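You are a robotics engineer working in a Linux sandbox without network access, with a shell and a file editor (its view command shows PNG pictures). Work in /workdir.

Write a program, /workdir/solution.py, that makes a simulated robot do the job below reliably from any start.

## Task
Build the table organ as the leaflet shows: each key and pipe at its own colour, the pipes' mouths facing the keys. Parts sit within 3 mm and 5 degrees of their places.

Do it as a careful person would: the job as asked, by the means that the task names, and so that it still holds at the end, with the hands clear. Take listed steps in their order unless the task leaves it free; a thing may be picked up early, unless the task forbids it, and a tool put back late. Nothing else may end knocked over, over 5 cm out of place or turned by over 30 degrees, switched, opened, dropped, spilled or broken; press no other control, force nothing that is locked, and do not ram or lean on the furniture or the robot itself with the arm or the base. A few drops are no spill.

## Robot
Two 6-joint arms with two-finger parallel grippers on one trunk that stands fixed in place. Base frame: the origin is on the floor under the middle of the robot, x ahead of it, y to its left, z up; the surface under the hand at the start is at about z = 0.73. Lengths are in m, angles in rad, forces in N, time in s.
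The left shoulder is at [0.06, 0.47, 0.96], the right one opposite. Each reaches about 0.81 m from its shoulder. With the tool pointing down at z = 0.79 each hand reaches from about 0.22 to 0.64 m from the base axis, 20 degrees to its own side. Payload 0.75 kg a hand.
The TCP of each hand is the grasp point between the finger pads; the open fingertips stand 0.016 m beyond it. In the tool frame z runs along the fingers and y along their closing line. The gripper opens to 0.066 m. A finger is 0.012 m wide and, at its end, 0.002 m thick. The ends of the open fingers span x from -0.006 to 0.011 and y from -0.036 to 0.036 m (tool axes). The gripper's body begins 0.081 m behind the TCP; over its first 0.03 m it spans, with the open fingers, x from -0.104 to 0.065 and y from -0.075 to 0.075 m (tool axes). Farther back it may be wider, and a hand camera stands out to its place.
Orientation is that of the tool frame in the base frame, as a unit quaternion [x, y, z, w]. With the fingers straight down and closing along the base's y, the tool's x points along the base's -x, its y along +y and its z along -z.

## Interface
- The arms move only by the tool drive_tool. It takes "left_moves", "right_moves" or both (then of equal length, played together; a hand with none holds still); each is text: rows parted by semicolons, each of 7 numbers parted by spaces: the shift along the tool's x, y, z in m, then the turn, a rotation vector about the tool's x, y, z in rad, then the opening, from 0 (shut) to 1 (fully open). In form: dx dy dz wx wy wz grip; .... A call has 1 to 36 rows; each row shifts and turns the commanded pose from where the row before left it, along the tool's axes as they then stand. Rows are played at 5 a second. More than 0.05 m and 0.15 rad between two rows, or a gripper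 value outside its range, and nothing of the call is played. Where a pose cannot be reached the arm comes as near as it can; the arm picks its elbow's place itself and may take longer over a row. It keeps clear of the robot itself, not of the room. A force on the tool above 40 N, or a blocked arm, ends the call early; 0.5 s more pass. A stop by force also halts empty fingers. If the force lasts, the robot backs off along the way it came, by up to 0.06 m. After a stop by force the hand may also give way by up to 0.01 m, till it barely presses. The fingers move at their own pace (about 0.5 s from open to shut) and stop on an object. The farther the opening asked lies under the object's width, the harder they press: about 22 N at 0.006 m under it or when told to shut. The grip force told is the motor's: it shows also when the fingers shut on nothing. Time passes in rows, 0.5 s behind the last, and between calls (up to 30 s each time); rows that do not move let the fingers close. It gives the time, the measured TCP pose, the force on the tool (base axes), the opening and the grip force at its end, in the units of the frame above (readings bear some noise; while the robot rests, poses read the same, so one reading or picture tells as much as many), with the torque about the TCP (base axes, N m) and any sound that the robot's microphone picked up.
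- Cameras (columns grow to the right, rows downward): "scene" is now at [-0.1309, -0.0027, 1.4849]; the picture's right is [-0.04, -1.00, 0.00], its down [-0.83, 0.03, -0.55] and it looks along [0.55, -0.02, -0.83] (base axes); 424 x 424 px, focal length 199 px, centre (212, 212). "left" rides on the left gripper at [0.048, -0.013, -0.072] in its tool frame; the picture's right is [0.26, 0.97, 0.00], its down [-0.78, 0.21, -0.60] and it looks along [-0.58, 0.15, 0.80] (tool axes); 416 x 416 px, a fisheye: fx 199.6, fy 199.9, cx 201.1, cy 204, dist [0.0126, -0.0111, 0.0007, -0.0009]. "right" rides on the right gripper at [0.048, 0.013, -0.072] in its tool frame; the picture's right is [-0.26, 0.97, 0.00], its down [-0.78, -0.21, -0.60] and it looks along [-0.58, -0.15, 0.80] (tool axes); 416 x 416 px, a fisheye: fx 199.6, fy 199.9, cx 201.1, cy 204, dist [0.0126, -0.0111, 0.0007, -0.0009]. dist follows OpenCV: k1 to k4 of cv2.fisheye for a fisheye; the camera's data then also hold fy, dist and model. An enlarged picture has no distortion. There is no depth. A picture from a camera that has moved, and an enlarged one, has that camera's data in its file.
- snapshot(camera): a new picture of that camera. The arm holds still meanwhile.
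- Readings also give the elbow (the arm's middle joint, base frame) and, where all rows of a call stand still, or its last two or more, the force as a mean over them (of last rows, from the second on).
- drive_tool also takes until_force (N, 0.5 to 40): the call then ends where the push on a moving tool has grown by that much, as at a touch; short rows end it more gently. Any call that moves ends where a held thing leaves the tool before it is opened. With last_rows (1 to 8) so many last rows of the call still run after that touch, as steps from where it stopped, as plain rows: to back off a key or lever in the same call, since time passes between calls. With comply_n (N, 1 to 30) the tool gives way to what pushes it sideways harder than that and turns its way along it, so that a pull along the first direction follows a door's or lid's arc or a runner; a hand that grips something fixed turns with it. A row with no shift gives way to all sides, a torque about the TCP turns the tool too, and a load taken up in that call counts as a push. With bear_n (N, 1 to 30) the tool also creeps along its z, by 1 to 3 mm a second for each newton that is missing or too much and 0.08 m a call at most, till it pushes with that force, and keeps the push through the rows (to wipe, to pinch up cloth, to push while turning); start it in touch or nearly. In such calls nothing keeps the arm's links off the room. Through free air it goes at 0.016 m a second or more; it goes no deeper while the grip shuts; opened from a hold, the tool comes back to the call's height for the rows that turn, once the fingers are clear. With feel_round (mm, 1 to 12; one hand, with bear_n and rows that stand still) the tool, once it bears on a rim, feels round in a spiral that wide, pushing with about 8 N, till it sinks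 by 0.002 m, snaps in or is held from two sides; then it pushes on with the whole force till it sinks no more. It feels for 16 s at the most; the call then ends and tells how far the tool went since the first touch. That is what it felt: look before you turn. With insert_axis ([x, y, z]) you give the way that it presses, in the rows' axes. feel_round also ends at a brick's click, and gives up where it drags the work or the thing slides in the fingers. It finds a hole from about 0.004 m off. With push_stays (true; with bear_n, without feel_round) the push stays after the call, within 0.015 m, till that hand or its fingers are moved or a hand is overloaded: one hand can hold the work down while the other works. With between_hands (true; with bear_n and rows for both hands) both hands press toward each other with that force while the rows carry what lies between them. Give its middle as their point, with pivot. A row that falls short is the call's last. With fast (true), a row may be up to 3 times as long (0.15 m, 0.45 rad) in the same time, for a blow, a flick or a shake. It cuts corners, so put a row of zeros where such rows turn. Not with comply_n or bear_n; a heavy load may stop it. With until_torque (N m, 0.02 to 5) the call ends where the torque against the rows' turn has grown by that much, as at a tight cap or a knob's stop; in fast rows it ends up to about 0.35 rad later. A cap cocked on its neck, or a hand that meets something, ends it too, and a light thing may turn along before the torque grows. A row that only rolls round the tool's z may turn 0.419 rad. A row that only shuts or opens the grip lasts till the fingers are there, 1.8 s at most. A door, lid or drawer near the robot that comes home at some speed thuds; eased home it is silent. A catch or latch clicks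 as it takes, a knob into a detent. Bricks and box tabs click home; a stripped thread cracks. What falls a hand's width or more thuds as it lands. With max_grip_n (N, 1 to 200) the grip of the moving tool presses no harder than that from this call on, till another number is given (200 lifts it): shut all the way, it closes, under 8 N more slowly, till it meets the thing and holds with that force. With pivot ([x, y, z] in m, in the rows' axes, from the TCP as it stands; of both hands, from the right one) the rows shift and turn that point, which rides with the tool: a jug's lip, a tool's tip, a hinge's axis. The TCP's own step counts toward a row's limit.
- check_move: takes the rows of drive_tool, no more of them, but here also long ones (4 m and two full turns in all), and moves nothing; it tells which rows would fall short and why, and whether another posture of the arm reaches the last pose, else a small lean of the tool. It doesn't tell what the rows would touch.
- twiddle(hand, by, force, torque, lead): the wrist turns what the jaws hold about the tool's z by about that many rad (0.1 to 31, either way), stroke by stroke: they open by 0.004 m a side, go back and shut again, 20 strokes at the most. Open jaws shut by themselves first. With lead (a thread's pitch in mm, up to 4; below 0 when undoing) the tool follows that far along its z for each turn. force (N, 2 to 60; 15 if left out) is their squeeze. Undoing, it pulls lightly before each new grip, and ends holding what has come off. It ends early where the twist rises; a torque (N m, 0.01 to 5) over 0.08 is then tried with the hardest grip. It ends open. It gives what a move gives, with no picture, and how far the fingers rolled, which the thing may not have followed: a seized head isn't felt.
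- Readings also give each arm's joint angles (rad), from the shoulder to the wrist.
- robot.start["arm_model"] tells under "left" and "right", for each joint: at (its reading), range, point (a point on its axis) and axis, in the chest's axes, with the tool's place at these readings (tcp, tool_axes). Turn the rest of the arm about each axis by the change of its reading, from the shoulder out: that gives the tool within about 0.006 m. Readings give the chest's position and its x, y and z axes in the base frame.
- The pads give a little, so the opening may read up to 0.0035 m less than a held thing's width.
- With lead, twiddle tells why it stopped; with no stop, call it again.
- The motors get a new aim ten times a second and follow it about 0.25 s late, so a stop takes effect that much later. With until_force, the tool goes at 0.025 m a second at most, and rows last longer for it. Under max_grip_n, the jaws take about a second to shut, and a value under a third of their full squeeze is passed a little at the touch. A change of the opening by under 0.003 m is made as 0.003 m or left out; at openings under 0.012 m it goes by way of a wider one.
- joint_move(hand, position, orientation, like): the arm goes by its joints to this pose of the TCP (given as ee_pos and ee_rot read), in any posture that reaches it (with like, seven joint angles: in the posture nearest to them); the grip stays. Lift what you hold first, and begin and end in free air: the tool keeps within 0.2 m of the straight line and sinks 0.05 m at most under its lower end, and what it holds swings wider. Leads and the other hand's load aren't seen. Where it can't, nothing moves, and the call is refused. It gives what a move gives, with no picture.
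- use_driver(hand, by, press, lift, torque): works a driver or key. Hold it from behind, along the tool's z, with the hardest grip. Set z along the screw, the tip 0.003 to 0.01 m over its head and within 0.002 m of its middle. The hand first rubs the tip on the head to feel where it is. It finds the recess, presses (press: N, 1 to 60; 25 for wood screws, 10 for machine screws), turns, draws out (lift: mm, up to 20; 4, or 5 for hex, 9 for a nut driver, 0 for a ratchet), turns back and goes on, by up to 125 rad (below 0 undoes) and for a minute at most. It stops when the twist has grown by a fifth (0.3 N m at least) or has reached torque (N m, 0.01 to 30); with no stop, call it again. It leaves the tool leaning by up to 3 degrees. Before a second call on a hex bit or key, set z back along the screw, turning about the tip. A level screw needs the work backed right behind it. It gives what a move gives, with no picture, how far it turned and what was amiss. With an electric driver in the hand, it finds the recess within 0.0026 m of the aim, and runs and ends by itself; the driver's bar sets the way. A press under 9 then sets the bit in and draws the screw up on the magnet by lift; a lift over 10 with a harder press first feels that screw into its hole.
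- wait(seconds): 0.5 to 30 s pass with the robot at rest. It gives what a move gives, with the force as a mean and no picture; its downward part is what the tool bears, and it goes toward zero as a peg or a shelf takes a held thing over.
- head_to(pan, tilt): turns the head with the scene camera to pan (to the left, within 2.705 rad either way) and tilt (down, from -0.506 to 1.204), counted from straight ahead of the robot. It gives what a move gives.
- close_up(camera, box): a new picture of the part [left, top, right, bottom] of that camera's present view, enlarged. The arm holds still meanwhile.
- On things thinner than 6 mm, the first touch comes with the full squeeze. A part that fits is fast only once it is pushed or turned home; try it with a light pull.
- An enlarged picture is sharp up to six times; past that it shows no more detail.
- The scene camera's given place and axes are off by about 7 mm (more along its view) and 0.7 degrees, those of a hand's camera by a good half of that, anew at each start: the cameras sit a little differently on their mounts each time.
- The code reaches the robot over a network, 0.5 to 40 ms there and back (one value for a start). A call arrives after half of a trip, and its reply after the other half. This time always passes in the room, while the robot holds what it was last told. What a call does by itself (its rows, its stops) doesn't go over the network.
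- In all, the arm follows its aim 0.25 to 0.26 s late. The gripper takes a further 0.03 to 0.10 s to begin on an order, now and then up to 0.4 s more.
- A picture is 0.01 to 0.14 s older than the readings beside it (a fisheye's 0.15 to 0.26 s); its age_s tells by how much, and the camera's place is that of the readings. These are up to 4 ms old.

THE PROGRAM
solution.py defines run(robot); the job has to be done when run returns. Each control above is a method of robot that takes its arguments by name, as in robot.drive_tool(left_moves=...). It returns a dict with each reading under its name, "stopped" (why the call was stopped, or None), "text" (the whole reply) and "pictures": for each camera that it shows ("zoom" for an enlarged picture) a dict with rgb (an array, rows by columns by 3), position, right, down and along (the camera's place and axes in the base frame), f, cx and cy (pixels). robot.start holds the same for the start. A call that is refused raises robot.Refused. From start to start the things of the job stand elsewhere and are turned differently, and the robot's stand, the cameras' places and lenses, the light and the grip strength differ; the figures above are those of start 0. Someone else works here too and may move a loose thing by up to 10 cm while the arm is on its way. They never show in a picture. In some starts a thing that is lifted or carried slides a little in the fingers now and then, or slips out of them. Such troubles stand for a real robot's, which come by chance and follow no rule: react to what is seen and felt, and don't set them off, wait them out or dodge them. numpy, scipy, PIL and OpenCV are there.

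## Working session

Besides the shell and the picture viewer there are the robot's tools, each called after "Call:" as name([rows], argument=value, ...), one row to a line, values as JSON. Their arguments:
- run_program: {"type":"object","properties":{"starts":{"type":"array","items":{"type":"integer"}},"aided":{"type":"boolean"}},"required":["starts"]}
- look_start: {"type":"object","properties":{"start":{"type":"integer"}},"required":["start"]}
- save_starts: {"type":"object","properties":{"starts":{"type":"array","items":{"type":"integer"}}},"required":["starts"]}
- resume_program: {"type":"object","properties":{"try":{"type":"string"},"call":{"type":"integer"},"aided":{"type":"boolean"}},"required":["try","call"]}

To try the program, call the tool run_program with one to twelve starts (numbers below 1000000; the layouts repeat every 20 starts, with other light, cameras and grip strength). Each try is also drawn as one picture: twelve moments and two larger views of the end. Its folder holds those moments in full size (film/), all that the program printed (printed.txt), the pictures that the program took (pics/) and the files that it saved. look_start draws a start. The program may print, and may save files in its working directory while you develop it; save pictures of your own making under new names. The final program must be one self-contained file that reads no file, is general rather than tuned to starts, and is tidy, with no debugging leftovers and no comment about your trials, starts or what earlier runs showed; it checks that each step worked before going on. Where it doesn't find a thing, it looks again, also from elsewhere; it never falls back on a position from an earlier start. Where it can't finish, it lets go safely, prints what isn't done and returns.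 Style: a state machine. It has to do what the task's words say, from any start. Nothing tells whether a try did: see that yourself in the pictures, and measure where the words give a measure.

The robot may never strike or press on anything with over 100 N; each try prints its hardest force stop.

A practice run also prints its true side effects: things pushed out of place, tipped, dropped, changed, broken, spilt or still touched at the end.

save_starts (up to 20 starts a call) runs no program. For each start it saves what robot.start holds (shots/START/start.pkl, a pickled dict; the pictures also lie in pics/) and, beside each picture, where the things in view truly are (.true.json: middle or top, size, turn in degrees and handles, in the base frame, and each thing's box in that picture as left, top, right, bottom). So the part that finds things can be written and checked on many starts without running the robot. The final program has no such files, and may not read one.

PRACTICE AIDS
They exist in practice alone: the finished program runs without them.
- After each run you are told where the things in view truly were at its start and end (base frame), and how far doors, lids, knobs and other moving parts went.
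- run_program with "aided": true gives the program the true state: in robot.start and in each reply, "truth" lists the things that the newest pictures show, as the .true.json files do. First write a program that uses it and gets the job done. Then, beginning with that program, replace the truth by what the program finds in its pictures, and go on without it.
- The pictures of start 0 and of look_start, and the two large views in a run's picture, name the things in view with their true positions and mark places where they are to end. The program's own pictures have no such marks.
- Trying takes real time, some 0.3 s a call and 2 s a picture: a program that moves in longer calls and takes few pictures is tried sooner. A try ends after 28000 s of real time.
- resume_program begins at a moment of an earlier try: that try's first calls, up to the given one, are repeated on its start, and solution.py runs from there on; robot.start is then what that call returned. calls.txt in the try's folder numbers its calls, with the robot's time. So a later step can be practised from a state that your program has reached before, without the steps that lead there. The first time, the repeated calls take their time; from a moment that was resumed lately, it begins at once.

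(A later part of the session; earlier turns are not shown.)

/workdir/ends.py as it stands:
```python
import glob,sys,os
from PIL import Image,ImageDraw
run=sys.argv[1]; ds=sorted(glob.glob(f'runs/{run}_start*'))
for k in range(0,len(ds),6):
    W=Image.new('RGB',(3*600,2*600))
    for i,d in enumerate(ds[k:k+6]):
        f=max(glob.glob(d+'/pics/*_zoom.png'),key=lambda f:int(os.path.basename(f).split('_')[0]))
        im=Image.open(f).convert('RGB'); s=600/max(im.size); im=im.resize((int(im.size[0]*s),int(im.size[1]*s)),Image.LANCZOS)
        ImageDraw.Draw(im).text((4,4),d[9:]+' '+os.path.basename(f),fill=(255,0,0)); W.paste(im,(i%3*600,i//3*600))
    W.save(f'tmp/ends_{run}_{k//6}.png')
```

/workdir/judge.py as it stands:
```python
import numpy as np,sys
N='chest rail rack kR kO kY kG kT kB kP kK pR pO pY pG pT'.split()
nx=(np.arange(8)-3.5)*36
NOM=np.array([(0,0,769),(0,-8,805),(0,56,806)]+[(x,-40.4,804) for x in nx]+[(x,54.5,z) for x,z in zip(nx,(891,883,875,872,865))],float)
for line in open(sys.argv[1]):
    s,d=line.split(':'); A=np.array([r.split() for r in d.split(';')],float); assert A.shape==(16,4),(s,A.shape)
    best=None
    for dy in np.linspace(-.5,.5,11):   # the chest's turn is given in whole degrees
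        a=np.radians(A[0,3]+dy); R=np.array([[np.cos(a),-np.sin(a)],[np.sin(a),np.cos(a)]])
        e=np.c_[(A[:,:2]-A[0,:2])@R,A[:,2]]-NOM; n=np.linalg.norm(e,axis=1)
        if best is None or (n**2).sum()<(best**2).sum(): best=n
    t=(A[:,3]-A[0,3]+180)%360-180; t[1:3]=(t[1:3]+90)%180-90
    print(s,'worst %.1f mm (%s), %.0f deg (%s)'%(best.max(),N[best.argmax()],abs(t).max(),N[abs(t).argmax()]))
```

View /workdir/tmp/ends_055_0.png

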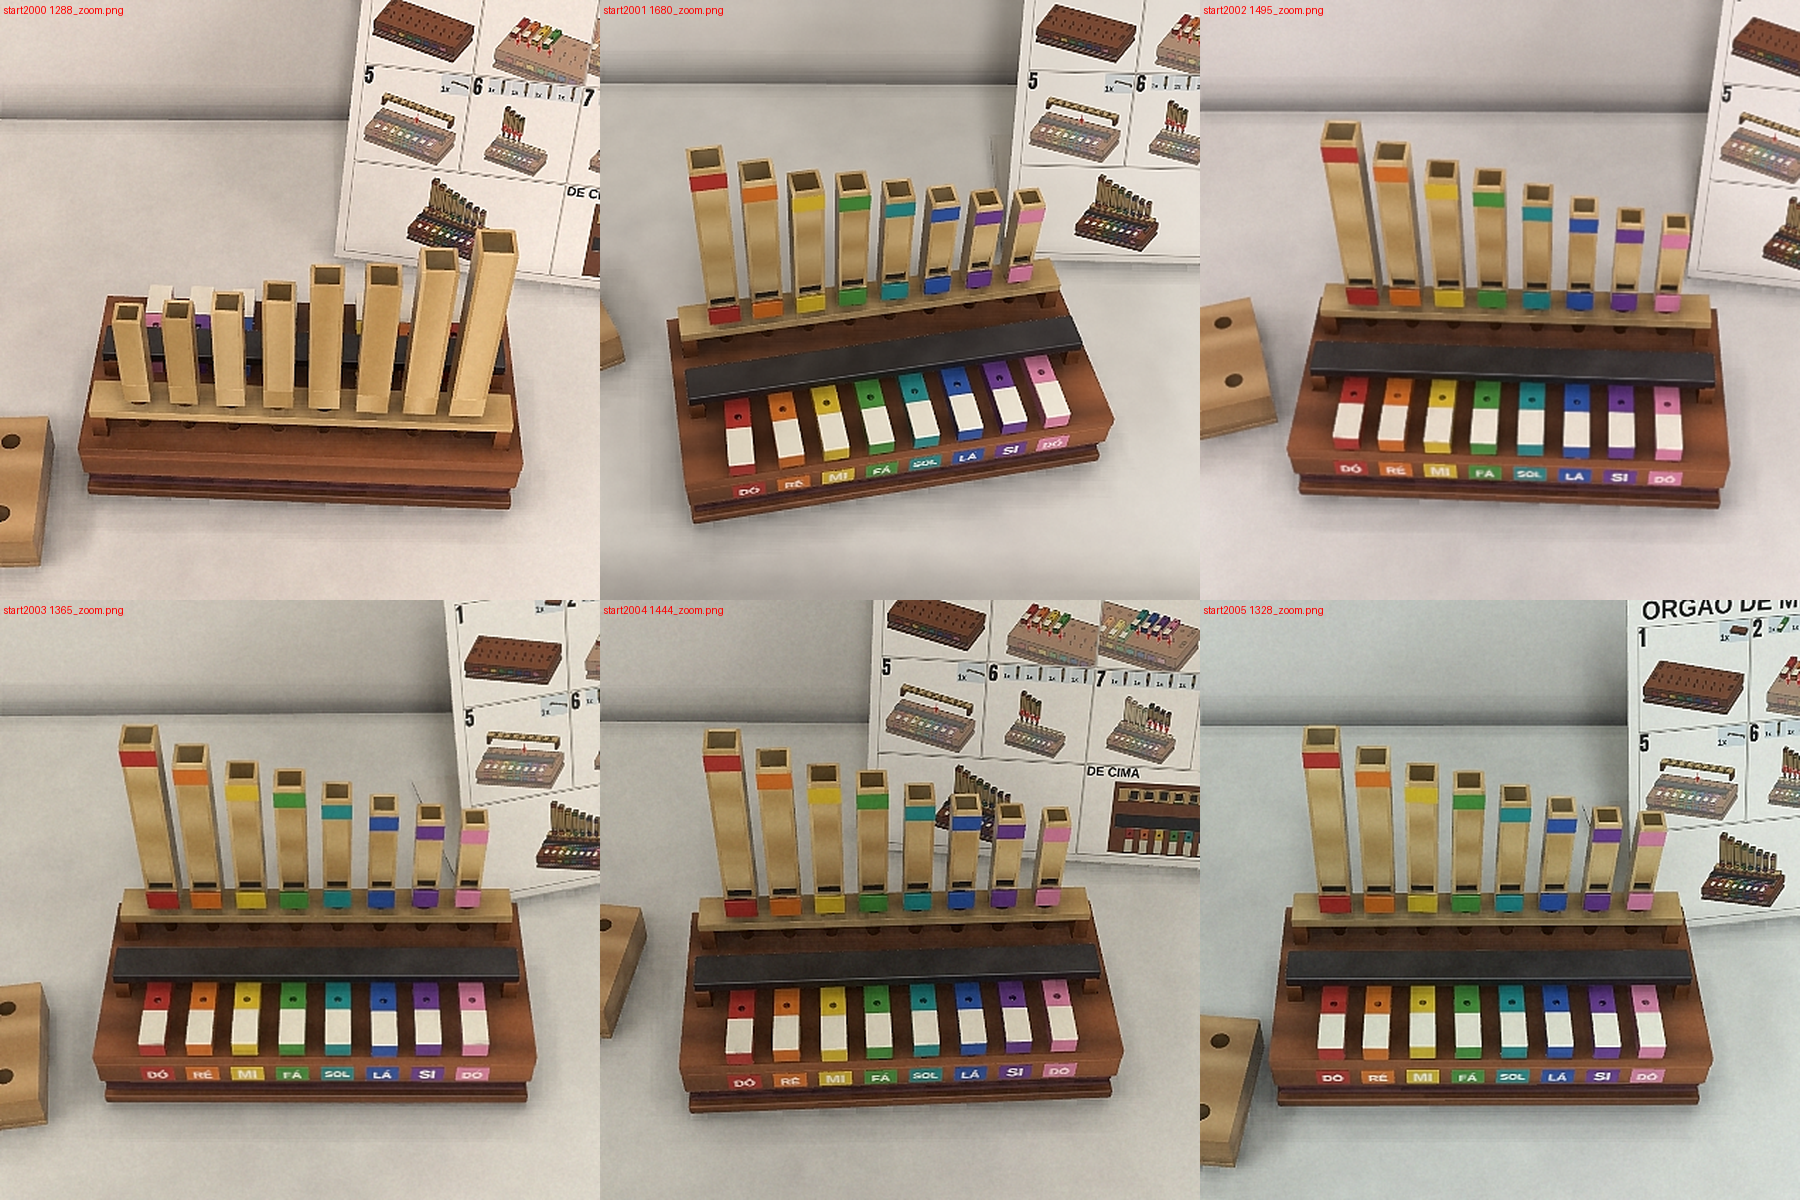

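View /workdir/tmp/ends_055_1.png

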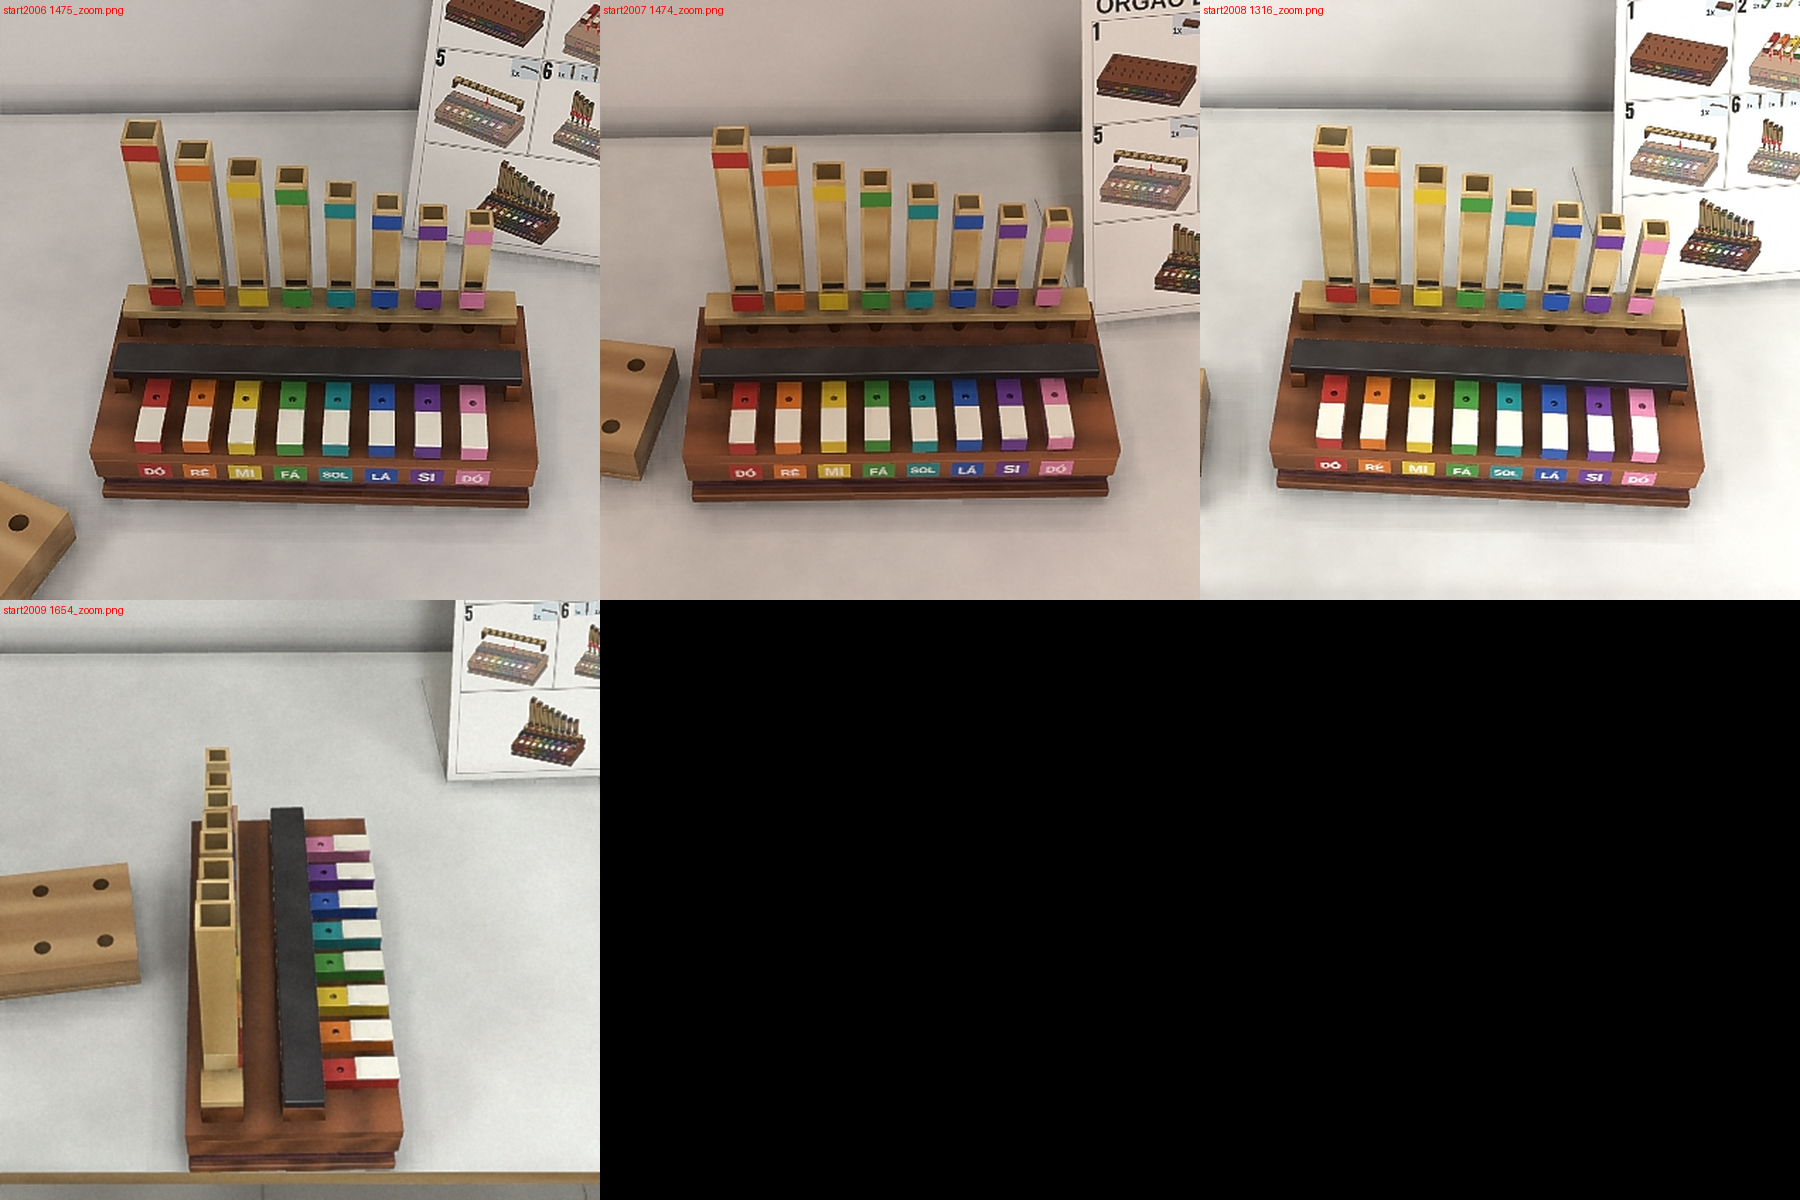

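Call:
run_program(starts=[2010,2011,2012,2013,2014,2015,2016,2017,2018,2019])

```text
start 2010: the program ran to its end; ended at 1099 s after 1174 calls; force stops 0; side effects: none; picture: runs/056_start2010/film.png
truly, at the start (base frame, m): organ wind chest middle [0.543, -0.15, 0.769], turned -93.0 degrees; black key rail middle [0.317, -0.207, 0.748], turned -90.0 degrees; pipe rack board middle [0.397, -0.115, 0.75], turned -87.0 degrees; red organ key middle [0.666, -0.389, 0.738], turned -109.0 degrees; orange organ key middle [0.324, -0.467, 0.738], turned 18.0 degrees; yellow organ key middle [0.557, -0.582, 0.738], turned -85.0 degrees; green organ key middle [0.401, -0.377, 0.738], turned -95.0 degrees; teal organ key middle [0.458, -0.509, 0.738], turned 50.0 degrees; blue organ key middle [0.633, -0.505, 0.738], turned -45.0 degrees; purple organ key middle [0.416, -0.434, 0.738], turned -77.0 degrees; pink organ key middle [0.554, -0.425, 0.738], turned -90.0 degrees; red lipped organ pipe middle [0.566, 0.153, 0.841], turned -111.0 degrees; orange lipped organ pipe middle [0.623, 0.254, 0.833], turned -133.0 degrees; yellow lipped organ pipe middle [0.537, 0.102, 0.825], turned -114.0 degrees; green lipped organ pipe middle [0.594, 0.203, 0.821], turned -99.0 degrees; teal lipped organ pipe middle [0.532, 0.239, 0.815], turned -125.0 degrees
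truly, at the end (base frame, m): organ wind chest middle [0.543, -0.151, 0.769], turned -93.0 degrees; black key rail middle [0.535, -0.15, 0.804], turned 87.0 degrees; pipe rack board middle [0.599, -0.154, 0.806], turned -93.0 degrees; red organ key middle [0.51, -0.024, 0.804], turned -93.0 degrees; orange organ key middle [0.507, -0.06, 0.804], turned -93.0 degrees; yellow organ key middle [0.506, -0.094, 0.804], turned -93.0 degrees; green organ key middle [0.504, -0.132, 0.804], turned -93.0 degrees; teal organ key middle [0.503, -0.167, 0.804], turned -93.0 degrees; blue organ key middle [0.501, -0.203, 0.804], turned -92.0 degrees; purple organ key middle [0.498, -0.239, 0.804], turned -93.0 degrees; pink organ key middle [0.498, -0.275, 0.804], turned -93.0 degrees; red lipped organ pipe middle [0.604, -0.028, 0.891], turned -93.0 degrees; orange lipped organ pipe middle [0.602, -0.064, 0.883], turned -93.0 degrees; yellow lipped organ pipe middle [0.6, -0.1, 0.875], turned -93.0 degrees; green lipped organ pipe middle [0.599, -0.136, 0.872], turned -93.0 degrees; teal lipped organ pipe middle [0.597, -0.172, 0.865], turned -93.0 degrees
The organ is built.

start 2011: the program ran to its end; ended at 1600 s after 1602 calls; force stops 0; side effects: none; picture: runs/056_start2011/film.png
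truly, at the start (base frame, m): organ wind chest middle [0.545, 0.056, 0.769], turned -92.0 degrees; black key rail middle [0.3, 0.069, 0.748], turned -90.0 degrees; pipe rack board middle [0.391, 0.055, 0.75], turned -87.0 degrees; red organ key middle [0.556, -0.237, 0.738], turned -89.0 degrees; orange organ key middle [0.382, -0.287, 0.738], turned -85.0 degrees; yellow organ key middle [0.507, -0.414, 0.738], turned 50.0 degrees; green organ key middle [0.429, -0.174, 0.738], turned 118.0 degrees; teal organ key middle [0.348, -0.392, 0.738], turned 169.0 degrees; blue organ key middle [0.492, -0.339, 0.738], turned -98.0 degrees; purple organ key middle [0.425, -0.241, 0.738], turned -83.0 degrees; pink organ key middle [0.568, -0.175, 0.738], turned -75.0 degrees; red lipped organ pipe middle [0.474, 0.353, 0.841], turned -105.0 degrees; orange lipped organ pipe middle [0.52, 0.46, 0.833], turned -127.0 degrees; yellow lipped organ pipe middle [0.451, 0.3, 0.825], turned -108.0 degrees; green lipped organ pipe middle [0.497, 0.406, 0.821], turned -93.0 degrees; teal lipped organ pipe middle [0.431, 0.435, 0.815], turned -119.0 degrees
truly, at the end (base frame, m): organ wind chest middle [0.5, 0.053, 0.769], turned -92.0 degrees; black key rail middle [0.493, 0.053, 0.804], turned -92.0 degrees; pipe rack board middle [0.556, 0.051, 0.806], turned 88.0 degrees; red organ key middle [0.464, 0.18, 0.804], turned -92.0 degrees; orange organ key middle [0.462, 0.145, 0.804], turned -92.0 degrees; yellow organ key middle [0.462, 0.109, 0.804], turned -92.0 degrees; green organ key middle [0.46, 0.073, 0.804], turned -92.0 degrees; teal organ key middle [0.461, 0.037, 0.804], turned -91.0 degrees; blue organ key middle [0.458, 0.0, 0.804], turned -91.0 degrees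; purple organ key middle [0.459, -0.035, 0.804], turned -91.0 degrees; pink organ key middle [0.456, -0.072, 0.804], turned -92.0 degrees; red lipped organ pipe middle [0.558, 0.178, 0.891], turned -92.0 degrees; orange lipped organ pipe middle [0.557, 0.141, 0.883], turned -92.0 degrees; yellow lipped organ pipe middle [0.556, 0.105, 0.875], turned -91.0 degrees; green lipped organ pipe middle [0.555, 0.07, 0.872], turned -92.0 degrees; teal lipped organ pipe middle [0.554, 0.033, 0.865], turned -91.0 degrees
Setback: the red key can't be taken to its place as it is held.
Setback: the yellow pipe doesn't sit right.
The organ is built.

start 2012: the program ran to its end; ended at 1331 s after 1383 calls; force stops 0; side effects: none; picture: runs/056_start2012/film.png
truly, at the start (base frame, m): organ wind chest middle [0.526, -0.037, 0.769], turned -89.0 degrees; black key rail middle [0.318, 0.0, 0.748], turned -86.0 degrees; pipe rack board middle [0.38, 0.002, 0.75], turned -90.0 degrees; red organ key middle [0.542, -0.348, 0.738], turned -92.0 degrees; orange organ key middle [0.344, -0.412, 0.738], turned -69.0 degrees; yellow organ key middle [0.582, -0.556, 0.738], turned 53.0 degrees; green organ key middle [0.429, -0.282, 0.738], turned -50.0 degrees; teal organ key middle [0.463, -0.578, 0.738], turned 148.0 degrees; blue organ key middle [0.485, -0.47, 0.738], turned 147.0 degrees; purple organ key middle [0.357, -0.357, 0.738], turned -92.0 degrees; pink organ key middle [0.551, -0.278, 0.738], turned -96.0 degrees; red lipped organ pipe middle [0.604, 0.309, 0.841], turned -66.0 degrees; orange lipped organ pipe middle [0.571, 0.421, 0.833], turned -88.0 degrees; yellow lipped organ pipe middle [0.62, 0.253, 0.825], turned -69.0 degrees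; green lipped organ pipe middle [0.587, 0.364, 0.821], turned -54.0 degrees; teal lipped organ pipe middle [0.518, 0.345, 0.815], turned -80.0 degrees
truly, at the end (base frame, m): organ wind chest middle [0.526, -0.037, 0.769], turned -89.0 degrees; black key rail middle [0.518, -0.037, 0.805], turned -89.0 degrees; pipe rack board middle [0.582, -0.036, 0.806], turned -89.0 degrees; red organ key middle [0.483, 0.087, 0.804], turned -89.0 degrees; orange organ key middle [0.485, 0.052, 0.804], turned -89.0 degrees; yellow organ key middle [0.485, 0.016, 0.804], turned -89.0 degrees; green organ key middle [0.485, -0.02, 0.804], turned -89.0 degrees; teal organ key middle [0.486, -0.056, 0.804], turned -89.0 degrees; blue organ key middle [0.487, -0.091, 0.804], turned -89.0 degrees; purple organ key middle [0.488, -0.128, 0.804], turned -89.0 degrees; pink organ key middle [0.489, -0.164, 0.804], turned -89.0 degrees; red lipped organ pipe middle [0.578, 0.089, 0.891], turned -89.0 degrees; orange lipped organ pipe middle [0.578, 0.054, 0.883], turned -89.0 degrees; yellow lipped organ pipe middle [0.579, 0.018, 0.875], turned -88.0 degrees; green lipped organ pipe middle [0.58, -0.018, 0.872], turned -89.0 degrees; teal lipped organ pipe middle [0.58, -0.054, 0.865], turned -89.0 degrees
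Setback: the red key isn't where it was.
The organ is built.

start 2013: the program ran to its end; ended at 1756 s after 1743 calls; force stops 0; side effects: none; picture: runs/056_start2013/film.png
truly, at the start (base frame, m): organ wind chest middle [0.461, -0.056, 0.769], turned -90.0 degrees; black key rail middle [0.275, -0.03, 0.748], turned -93.0 degrees; pipe rack board middle [0.335, -0.059, 0.75], turned -90.0 degrees; red organ key middle [0.502, -0.338, 0.738], turned -74.0 degrees; orange organ key middle [0.35, -0.406, 0.738], turned -79.0 degrees; yellow organ key middle [0.547, -0.533, 0.738], turned 140.0 degrees; green organ key middle [0.382, -0.277, 0.738], turned -91.0 degrees; teal organ key middle [0.438, -0.516, 0.738], turned -99.0 degrees; blue organ key middle [0.483, -0.387, 0.738], turned -93.0 degrees; purple organ key middle [0.325, -0.347, 0.738], turned -82.0 degrees; pink organ key middle [0.545, -0.281, 0.738], turned -78.0 degrees; red lipped organ pipe middle [0.585, 0.275, 0.841], turned -56.0 degrees; orange lipped organ pipe middle [0.533, 0.379, 0.833], turned -78.0 degrees; yellow lipped organ pipe middle [0.61, 0.223, 0.825], turned -59.0 degrees; green lipped organ pipe middle [0.559, 0.327, 0.821], turned -44.0 degrees; teal lipped organ pipe middle [0.494, 0.295, 0.815], turned -70.0 degrees
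truly, at the end (base frame, m): organ wind chest middle [0.461, -0.056, 0.769], turned -90.0 degrees; black key rail middle [0.453, -0.055, 0.805], turned 90.0 degrees; pipe rack board middle [0.517, -0.056, 0.806], turned -90.0 degrees; red organ key middle [0.42, 0.07, 0.804], turned -90.0 degrees; orange organ key middle [0.42, 0.034, 0.804], turned -90.0 degrees; yellow organ key middle [0.422, -0.001, 0.804], turned -90.0 degrees; green organ key middle [0.421, -0.037, 0.804], turned -90.0 degrees; teal organ key middle [0.42, -0.074, 0.804], turned -90.0 degrees; blue organ key middle [0.421, -0.11, 0.804], turned -90.0 degrees; purple organ key middle [0.421, -0.145, 0.804], turned -90.0 degrees; pink organ key middle [0.421, -0.182, 0.804], turned -90.0 degrees; red lipped organ pipe middle [0.516, 0.07, 0.891], turned -90.0 degrees; orange lipped organ pipe middle [0.515, 0.034, 0.883], turned -91.0 degrees; yellow lipped organ pipe middle [0.515, -0.002, 0.875], turned -90.0 degrees; green lipped organ pipe middle [0.515, -0.038, 0.872], turned -90.0 degrees; teal lipped organ pipe middle [0.515, -0.074, 0.865], turned -90.0 degrees
Setback: the left arm was stopped: stopped (left hand): the held thing left the tool; the commanded pose is now the measured one.
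Setback: the fingers missed the orange key.
Setback: the orange key isn't where it was.
Setback: the orange key isn't where it was.
Setback: the orange key isn't where it was.
Setback: the orange key doesn't go in.
Setback: the orange key is held the wrong way round.
Setback: the yellow pipe doesn't sit right.
Setback: the yellow pipe doesn't sit right.
The organ is built.

start 2014: the program ran to its end; ended at 1526 s after 1502 calls; force stops 0; side effects: none; picture: runs/056_start2014/film.png
truly, at the start (base frame, m): organ wind chest middle [0.551, 0.0, 0.769], turned 156.0 degrees; black key rail middle [0.24, 0.034, 0.748], turned -92.0 degrees; pipe rack board middle [0.299, -0.08, 0.75], turned -92.0 degrees; red organ key middle [0.464, -0.342, 0.738], turned -96.0 degrees; orange organ key middle [0.25, -0.441, 0.738], turned 176.0 degrees; yellow organ key middle [0.457, -0.453, 0.738], turned 95.0 degrees; green organ key middle [0.275, -0.28, 0.738], turned -84.0 degrees; teal organ key middle [0.441, -0.534, 0.738], turned 73.0 degrees; blue organ key middle [0.432, -0.397, 0.738], turned -89.0 degrees; purple organ key middle [0.247, -0.326, 0.738], turned -91.0 degrees; pink organ key middle [0.375, -0.218, 0.738], turned -30.0 degrees; red lipped organ pipe middle [0.401, 0.301, 0.841], turned -70.0 degrees; orange lipped organ pipe middle [0.377, 0.415, 0.833], turned -92.0 degrees; yellow lipped organ pipe middle [0.414, 0.244, 0.825], turned -73.0 degrees; green lipped organ pipe middle [0.39, 0.357, 0.821], turned -58.0 degrees; teal lipped organ pipe middle [0.319, 0.343, 0.815], turned -84.0 degrees
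truly, at the end (base frame, m): organ wind chest middle [0.48, 0.024, 0.769], turned 163.0 degrees; black key rail middle [0.482, 0.032, 0.805], turned 163.0 degrees; pipe rack board middle [0.464, -0.029, 0.806], turned -17.0 degrees; red organ key middle [0.613, 0.025, 0.804], turned 163.0 degrees; orange organ key middle [0.577, 0.035, 0.804], turned 163.0 degrees; yellow organ key middle [0.544, 0.047, 0.804], turned 162.0 degrees; green organ key middle [0.509, 0.058, 0.804], turned 162.0 degrees; teal organ key middle [0.475, 0.068, 0.804], turned 163.0 degrees; blue organ key middle [0.44, 0.078, 0.804], turned 163.0 degrees; purple organ key middle [0.407, 0.09, 0.804], turned 163.0 degrees; pink organ key middle [0.371, 0.1, 0.804], turned 163.0 degrees; red lipped organ pipe middle [0.584, -0.065, 0.891], turned 162.0 degrees; orange lipped organ pipe middle [0.549, -0.054, 0.883], turned 162.0 degrees; yellow lipped organ pipe middle [0.516, -0.044, 0.875], turned 163.0 degrees; green lipped organ pipe middle [0.481, -0.033, 0.872], turned 163.0 degrees; teal lipped organ pipe middle [0.447, -0.022, 0.865], turned 163.0 degrees
Setback: the red key can't be taken to its place as it is held.
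Setback: the orange key isn't where it was.
Setback: the orange key can't be taken to its place as it is held.
Setback: the orange pipe doesn't sit right.
Setback: the purple pipe doesn't sit right.
The organ is built.

start 2015: the program ran to its end; ended at 1494 s after 1550 calls; force stops 0; side effects: none; picture: runs/056_start2015/film.png
truly, at the start (base frame, m): organ wind chest middle [0.469, 0.015, 0.769], turned -90.0 degrees; black key rail middle [0.273, 0.045, 0.748], turned -89.0 degrees; pipe rack board middle [0.346, -0.025, 0.75], turned -91.0 degrees; red organ key middle [0.504, -0.297, 0.738], turned -93.0 degrees; orange organ key middle [0.342, -0.362, 0.738], turned -64.0 degrees; yellow organ key middle [0.573, -0.452, 0.738], turned -130.0 degrees; green organ key middle [0.309, -0.233, 0.738], turned -75.0 degrees; teal organ key middle [0.436, -0.507, 0.738], turned -51.0 degrees; blue organ key middle [0.596, -0.283, 0.738], turned -177.0 degrees; purple organ key middle [0.378, -0.297, 0.738], turned -83.0 degrees; pink organ key middle [0.502, -0.222, 0.738], turned -113.0 degrees; red lipped organ pipe middle [0.598, 0.343, 0.841], turned -68.0 degrees; orange lipped organ pipe middle [0.569, 0.456, 0.833], turned -90.0 degrees; yellow lipped organ pipe middle [0.612, 0.287, 0.825], turned -71.0 degrees; green lipped organ pipe middle [0.584, 0.399, 0.821], turned -56.0 degrees; teal lipped organ pipe middle [0.514, 0.382, 0.815], turned -82.0 degrees
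truly, at the end (base frame, m): organ wind chest middle [0.469, 0.015, 0.769], turned -90.0 degrees; black key rail middle [0.461, 0.014, 0.805], turned -91.0 degrees; pipe rack board middle [0.525, 0.014, 0.806], turned -90.0 degrees; red organ key middle [0.431, 0.141, 0.804], turned -91.0 degrees; orange organ key middle [0.431, 0.106, 0.804], turned -91.0 degrees; yellow organ key middle [0.43, 0.069, 0.804], turned -91.0 degrees; green organ key middle [0.429, 0.033, 0.804], turned -91.0 degrees; teal organ key middle [0.43, -0.004, 0.804], turned -91.0 degrees; blue organ key middle [0.429, -0.038, 0.804], turned -91.0 degrees; purple organ key middle [0.428, -0.074, 0.804], turned -91.0 degrees; pink organ key middle [0.429, -0.111, 0.804], turned -90.0 degrees; red lipped organ pipe middle [0.525, 0.14, 0.891], turned -91.0 degrees; orange lipped organ pipe middle [0.524, 0.104, 0.883], turned -90.0 degrees; yellow lipped organ pipe middle [0.524, 0.068, 0.875], turned -91.0 degrees; green lipped organ pipe middle [0.524, 0.032, 0.872], turned -90.0 degrees; teal lipped organ pipe middle [0.523, -0.004, 0.865], turned -91.0 degrees
Setback: the red key can't be taken to its place as it is held.
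Setback: the red pipe doesn't sit right.
Setback: the red pipe doesn't sit right.
Setback: the red pipe doesn't sit right.
The organ is built.

start 2016: the program ran to its end; ended at 1322 s after 1352 calls; force stops 0; side effects: none; picture: runs/056_start2016/film.png
truly, at the start (base frame, m): organ wind chest middle [0.482, 0.014, 0.769], turned -83.0 degrees; black key rail middle [0.255, -0.033, 0.748], turned -89.0 degrees; pipe rack board middle [0.322, -0.031, 0.75], turned -91.0 degrees; red organ key middle [0.488, -0.298, 0.738], turned -86.0 degrees; orange organ key middle [0.397, -0.391, 0.738], turned -172.0 degrees; yellow organ key middle [0.561, -0.487, 0.738], turned 5.0 degrees; green organ key middle [0.311, -0.24, 0.738], turned -86.0 degrees; teal organ key middle [0.302, -0.416, 0.738], turned -165.0 degrees; blue organ key middle [0.507, -0.359, 0.738], turned -105.0 degrees; purple organ key middle [0.334, -0.293, 0.738], turned -84.0 degrees; pink organ key middle [0.467, -0.217, 0.738], turned -94.0 degrees; red lipped organ pipe middle [0.488, 0.345, 0.841], turned -73.0 degrees; orange lipped organ pipe middle [0.47, 0.46, 0.833], turned -95.0 degrees; yellow lipped organ pipe middle [0.496, 0.287, 0.825], turned -76.0 degrees; green lipped organ pipe middle [0.479, 0.402, 0.821], turned -61.0 degrees; teal lipped organ pipe middle [0.408, 0.391, 0.815], turned -87.0 degrees
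truly, at the end (base frame, m): organ wind chest middle [0.482, 0.014, 0.769], turned -83.0 degrees; black key rail middle [0.474, 0.013, 0.805], turned -83.0 degrees; pipe rack board middle [0.538, 0.022, 0.806], turned -83.0 degrees; red organ key middle [0.426, 0.135, 0.804], turned -83.0 degrees; orange organ key middle [0.43, 0.098, 0.804], turned -82.0 degrees; yellow organ key middle [0.435, 0.062, 0.804], turned -82.0 degrees; green organ key middle [0.44, 0.027, 0.804], turned -83.0 degrees; teal organ key middle [0.444, -0.008, 0.804], turned -83.0 degrees; blue organ key middle [0.449, -0.045, 0.804], turned -82.0 degrees; purple organ key middle [0.454, -0.081, 0.804], turned -83.0 degrees; pink organ key middle [0.458, -0.116, 0.804], turned -83.0 degrees; red lipped organ pipe middle [0.52, 0.146, 0.891], turned -83.0 degrees; orange lipped organ pipe middle [0.525, 0.11, 0.883], turned -82.0 degrees; yellow lipped organ pipe middle [0.529, 0.075, 0.875], turned -83.0 degrees; green lipped organ pipe middle [0.534, 0.039, 0.872], turned -83.0 degrees; teal lipped organ pipe middle [0.539, 0.003, 0.865], turned -84.0 degrees
Setback: the red key can't be taken to its place as it is held.
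Setback: the orange key doesn't go in.
The organ is built.

start 2017: the program ran to its end; ended at 1328 s after 1358 calls; force stops 0; side effects: none; picture: runs/056_start2017/film.png
truly, at the start (base frame, m): organ wind chest middle [0.441, -0.096, 0.769], turned -88.0 degrees; black key rail middle [0.24, -0.09, 0.748], turned -89.0 degrees; pipe rack board middle [0.299, -0.12, 0.75], turned -89.0 degrees; red organ key middle [0.477, -0.391, 0.738], turned -80.0 degrees; orange organ key middle [0.345, -0.51, 0.738], turned -96.0 degrees; yellow organ key middle [0.476, -0.53, 0.738], turned -108.0 degrees; green organ key middle [0.288, -0.335, 0.738], turned -96.0 degrees; teal organ key middle [0.23, -0.453, 0.738], turned -17.0 degrees; blue organ key middle [0.465, -0.459, 0.738], turned -65.0 degrees; purple organ key middle [0.354, -0.413, 0.738], turned -112.0 degrees; pink organ key middle [0.466, -0.325, 0.738], turned -106.0 degrees; red lipped organ pipe middle [0.36, 0.249, 0.841], turned -64.0 degrees; orange lipped organ pipe middle [0.324, 0.36, 0.833], turned -86.0 degrees; yellow lipped organ pipe middle [0.377, 0.193, 0.825], turned -67.0 degrees; green lipped organ pipe middle [0.342, 0.304, 0.821], turned -52.0 degrees; teal lipped organ pipe middle [0.273, 0.283, 0.815], turned -78.0 degrees
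truly, at the end (base frame, m): organ wind chest middle [0.441, -0.096, 0.769], turned -88.0 degrees; black key rail middle [0.432, -0.097, 0.805], turned 92.0 degrees; pipe rack board middle [0.497, -0.094, 0.806], turned -88.0 degrees; red organ key middle [0.396, 0.027, 0.804], turned -87.0 degrees; orange organ key middle [0.397, -0.008, 0.804], turned -88.0 degrees; yellow organ key middle [0.399, -0.043, 0.804], turned -88.0 degrees; green organ key middle [0.4, -0.08, 0.804], turned -88.0 degrees; teal organ key middle [0.401, -0.116, 0.804], turned -88.0 degrees; blue organ key middle [0.403, -0.151, 0.804], turned -87.0 degrees; purple organ key middle [0.404, -0.189, 0.804], turned -88.0 degrees; pink organ key middle [0.407, -0.224, 0.804], turned -88.0 degrees; red lipped organ pipe middle [0.49, 0.032, 0.891], turned -87.0 degrees; orange lipped organ pipe middle [0.492, -0.004, 0.883], turned -88.0 degrees; yellow lipped organ pipe middle [0.493, -0.041, 0.875], turned -87.0 degrees; green lipped organ pipe middle [0.494, -0.076, 0.872], turned -87.0 degrees; teal lipped organ pipe middle [0.497, -0.112, 0.865], turned -88.0 degrees
Setback: the orange key doesn't go in.
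Setback: the blue key isn't where it was.
Setback: the pink pipe doesn't sit right.
Setback: the pink pipe doesn't sit right.
The organ is built.

start 2018: the program ran to its end; ended at 1508 s after 1431 calls; force stops 0; side effects: none; picture: runs/056_start2018/film.png
truly, at the start (base frame, m): organ wind chest middle [0.529, -0.015, 0.769], turned -177.0 degrees; black key rail middle [0.215, 0.072, 0.748], turned -89.0 degrees; pipe rack board middle [0.302, -0.027, 0.75], turned -95.0 degrees; red organ key middle [0.549, -0.377, 0.738], turned 10.0 degrees; orange organ key middle [0.246, -0.388, 0.738], turned -117.0 degrees; yellow organ key middle [0.423, -0.531, 0.738], turned -125.0 degrees; green organ key middle [0.269, -0.292, 0.738], turned -134.0 degrees; teal organ key middle [0.313, -0.526, 0.738], turned 21.0 degrees; blue organ key middle [0.443, -0.394, 0.738], turned -73.0 degrees; purple organ key middle [0.392, -0.334, 0.738], turned 96.0 degrees; pink organ key middle [0.45, -0.236, 0.738], turned -125.0 degrees; red lipped organ pipe middle [0.548, 0.215, 0.841], turned -57.0 degrees; orange lipped organ pipe middle [0.5, 0.321, 0.833], turned -79.0 degrees; yellow lipped organ pipe middle [0.573, 0.163, 0.825], turned -60.0 degrees; green lipped organ pipe middle [0.524, 0.268, 0.821], turned -45.0 degrees; teal lipped organ pipe middle [0.459, 0.239, 0.815], turned -71.0 degrees
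truly, at the end (base frame, m): organ wind chest middle [0.428, -0.018, 0.769], turned 169.0 degrees; black key rail middle [0.43, -0.01, 0.805], turned -11.0 degrees; pipe rack board middle [0.418, -0.072, 0.806], turned -11.0 degrees; red organ key middle [0.56, -0.002, 0.804], turned 169.0 degrees; orange organ key middle [0.525, 0.005, 0.804], turned 169.0 degrees; yellow organ key middle [0.49, 0.012, 0.804], turned 169.0 degrees; green organ key middle [0.454, 0.018, 0.804], turned 169.0 degrees; teal organ key middle [0.419, 0.026, 0.804], turned 169.0 degrees; blue organ key middle [0.383, 0.033, 0.804], turned 169.0 degrees; purple organ key middle [0.347, 0.038, 0.804], turned 169.0 degrees; pink organ key middle [0.313, 0.046, 0.804], turned 169.0 degrees; red lipped organ pipe middle [0.541, -0.095, 0.891], turned 169.0 degrees; orange lipped organ pipe middle [0.506, -0.088, 0.883], turned 169.0 degrees; yellow lipped organ pipe middle [0.47, -0.082, 0.875], turned 169.0 degrees; green lipped organ pipe middle [0.435, -0.075, 0.872], turned 169.0 degrees; teal lipped organ pipe middle [0.4, -0.068, 0.865], turned 169.0 degrees
Setback: the key rail isn't where it was.
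Setback: the red pipe doesn't sit right.
Setback: the yellow pipe doesn't sit right.
The organ is built.

start 2019: the program ran to its end; ended at 1398 s after 1454 calls; force stops 0; side effects: none; picture: runs/056_start2019/film.png
truly, at the start (base frame, m): organ wind chest middle [0.484, 0.017, 0.769], turned -88.0 degrees; black key rail middle [0.249, -0.061, 0.748], turned -90.0 degrees; pipe rack board middle [0.298, 0.025, 0.75], turned -91.0 degrees; red organ key middle [0.601, -0.286, 0.738], turned -5.0 degrees; orange organ key middle [0.312, -0.347, 0.738], turned -110.0 degrees; yellow organ key middle [0.544, -0.481, 0.738], turned 125.0 degrees; green organ key middle [0.365, -0.218, 0.738], turned 100.0 degrees; teal organ key middle [0.324, -0.402, 0.738], turned 89.0 degrees; blue organ key middle [0.547, -0.392, 0.738], turned -124.0 degrees; purple organ key middle [0.428, -0.335, 0.738], turned -105.0 degrees; pink organ key middle [0.475, -0.246, 0.738], turned 93.0 degrees; red lipped organ pipe middle [0.512, 0.322, 0.841], turned -75.0 degrees; orange lipped organ pipe middle [0.497, 0.438, 0.833], turned -97.0 degrees; yellow lipped organ pipe middle [0.52, 0.265, 0.825], turned -78.0 degrees; green lipped organ pipe middle [0.505, 0.379, 0.821], turned -63.0 degrees; teal lipped organ pipe middle [0.433, 0.371, 0.815], turned -89.0 degrees
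truly, at the end (base frame, m): organ wind chest middle [0.484, 0.016, 0.769], turned -88.0 degrees; black key rail middle [0.476, 0.016, 0.805], turned -88.0 degrees; pipe rack board middle [0.54, 0.018, 0.806], turned -88.0 degrees; red organ key middle [0.439, 0.142, 0.804], turned -88.0 degrees; orange organ key middle [0.441, 0.104, 0.804], turned -88.0 degrees; yellow organ key middle [0.443, 0.068, 0.804], turned -88.0 degrees; green organ key middle [0.444, 0.033, 0.804], turned -88.0 degrees; teal organ key middle [0.444, -0.004, 0.804], turned -87.0 degrees; blue organ key middle [0.447, -0.04, 0.804], turned -88.0 degrees; purple organ key middle [0.447, -0.075, 0.804], turned -88.0 degrees; pink organ key middle [0.449, -0.111, 0.804], turned -87.0 degrees; red lipped organ pipe middle [0.533, 0.145, 0.891], turned -87.0 degrees; orange lipped organ pipe middle [0.535, 0.108, 0.883], turned -88.0 degrees; yellow lipped organ pipe middle [0.536, 0.072, 0.875], turned -88.0 degrees; green lipped organ pipe middle [0.538, 0.037, 0.872], turned -88.0 degrees; teal lipped organ pipe middle [0.539, 0.0, 0.865], turned -88.0 degrees
Setback: the red key can't be taken to its place as it is held.
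Setback: the orange pipe doesn't sit right.
Setback: the orange pipe doesn't sit right.
Setback: the red pipe doesn't sit right.
The organ is built.
```

```bash
cd /workdir && cat > tmp/end056.txt <<'E'
2010:543 -151 769 -93;535 -150 804 87;599 -154 806 -93;510 -24 804 -93;507 -60 804 -93;506 -94 804 -93;504 -132 804 -93;503 -167 804 -93;501 -203 804 -92;498 -239 804 -93;498 -275 804 -93;604 -28 891 -93;602 -64 883 -93;600 -100 875 -93;599 -136 872 -93;597 -172 865 -93
2011:500 53 769 -92;493 53 804 -92;556 51 806 88;464 180 804 -92;462 145 804 -92;462 109 804 -92;460 73 804 -92;461 37 804 -91;458 0 804 -91;459 -35 804 -91;456 -72 804 -92;558 178 891 -92;557 141 883 -92;556 105 875 -91;555 70 872 -92;554 33 865 -91
2012:526 -37 769 -89;518 -37 805 -89;582 -36 806 -89;483 87 804 -89;485 52 804 -89;485 16 804 -89;485 -20 804 -89;486 -56 804 -89;487 -91 804 -89;488 -128 804 -89;489 -164 804 -89;578 89 891 -89;578 54 883 -89;579 18 875 -88;580 -18 872 -89;580 -54 865 -89
2013:461 -56 769 -90;453 -55 805 90;517 -56 806 -90;420 70 804 -90;420 34 804 -90;422 -1 804 -90;421 -37 804 -90;420 -74 804 -90;421 -110 804 -90;421 -145 804 -90;421 -182 804 -90;516 70 891 -90;515 34 883 -91;515 -2 875 -90;515 -38 872 -90;515 -74 865 -90
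2014:480 24 769 163;482 32 805 163;464 -29 806 -17;613 25 804 163;577 35 804 163;544 47 804 162;509 58 804 162;475 68 804 163;440 78 804 163;407 90 804 163;371 100 804 163;584 -65 891 162;549 -54 883 162;516 -44 875 163;481 -33 872 163;447 -22 865 163
2015:469 15 769 -90;461 14 805 -91;525 14 806 -90;431 141 804 -91;431 106 804 -91;430 69 804 -91;429 33 804 -91;430 -4 804 -91;429 -38 804 -91;428 -74 804 -91;429 -111 804 -90;525 140 891 -91;524 104 883 -90;524 68 875 -91;524 32 872 -90;523 -4 865 -91
2016:482 14 769 -83;474 13 805 -83;538 22 806 -83;426 135 804 -83;430 98 804 -82;435 62 804 -82;440 27 804 -83;444 -8 804 -83;449 -45 804 -82;454 -81 804 -83;458 -116 804 -83;520 146 891 -83;525 110 883 -82;529 75 875 -83;534 39 872 -83;539 3 865 -84
2017:441 -96 769 -88;432 -97 805 92;497 -94 806 -88;396 27 804 -87;397 -8 804 -88;399 -43 804 -88;400 -80 804 -88;401 -116 804 -88;403 -151 804 -87;404 -189 804 -88;407 -224 804 -88;490 32 891 -87;492 -4 883 -88;493 -41 875 -87;494 -76 872 -87;497 -112 865 -88
2018:428 -18 769 169;430 -10 805 -11;418 -72 806 -11;560 -2 804 169;525 5 804 169;490 12 804 169;454 18 804 169;419 26 804 169;383 33 804 169;347 38 804 169;313 46 804 169;541 -95 891 169;506 -88 883 169;470 -82 875 169;435 -75 872 169;400 -68 865 169
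2019:484 16 769 -88;476 16 805 -88;540 18 806 -88;439 142 804 -88;441 104 804 -88;443 68 804 -88;444 33 804 -88;444 -4 804 -87;447 -40 804 -88;447 -75 804 -88;449 -111 804 -87;533 145 891 -87;535 108 883 -88;536 72 875 -88;538 37 872 -88;539 0 865 -88
E
python judge.py tmp/end056.txt; python ends.py 056; md5sum solution.py runs/055_start2000/solution.py runs/056_start2019/solution.py
for k in "pipe doesn't sit" "key doesn't sit" "doesn't go in" "left the tool\|slipped\|lost" "isn't where it was" "missed" "wrong way" "can't be taken"; do echo "$k: $(grep -l "$k" runs/05[56]_start*/printed.txt | sed 's/.*start//;s/\/.*//' | tr '\n' ' ')"; done
```

```text
2010 worst 1.5 mm (kK), 1 deg (kB)
2011 worst 2.2 mm (kP), 1 deg (kT)
2012 worst 1.3 mm (kO), 1 deg (pY)
2013 worst 1.7 mm (kY), 1 deg (pO)
2014 worst 1.2 mm (kO), 1 deg (kY)
2015 worst 2.1 mm (kT), 1 deg (rail)
2016 worst 1.3 mm (kR), 1 deg (kO)
2017 worst 1.4 mm (kP), 1 deg (kR)
2018 worst 1.4 mm (kY), 0 deg (chest)
2019 worst 1.7 mm (kR), 1 deg (kT)
7e95daaaefa24ab7d75270b9a0f073d4  solution.py
7e95daaaefa24ab7d75270b9a0f073d4  runs/055_start2000/solution.py
7e95daaaefa24ab7d75270b9a0f073d4  runs/056_start2019/solution.py
pipe doesn't sit: 2000 2001 2002 2005 2006 2007 2008 2011 2013 2014 2015 2017 2018 2019 
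key doesn't sit: 2009 
doesn't go in: 2001 2005 2013 2016 2017 
left the tool\|slipped\|lost: 2013 
isn't where it was: 2001 2002 2009 2012 2013 2014 2017 2018 
missed: 2013 
wrong way: 2013 
can't be taken: 2000 2002 2004 2006 2007 2009 2011 2014 2015 2016 2019 
```

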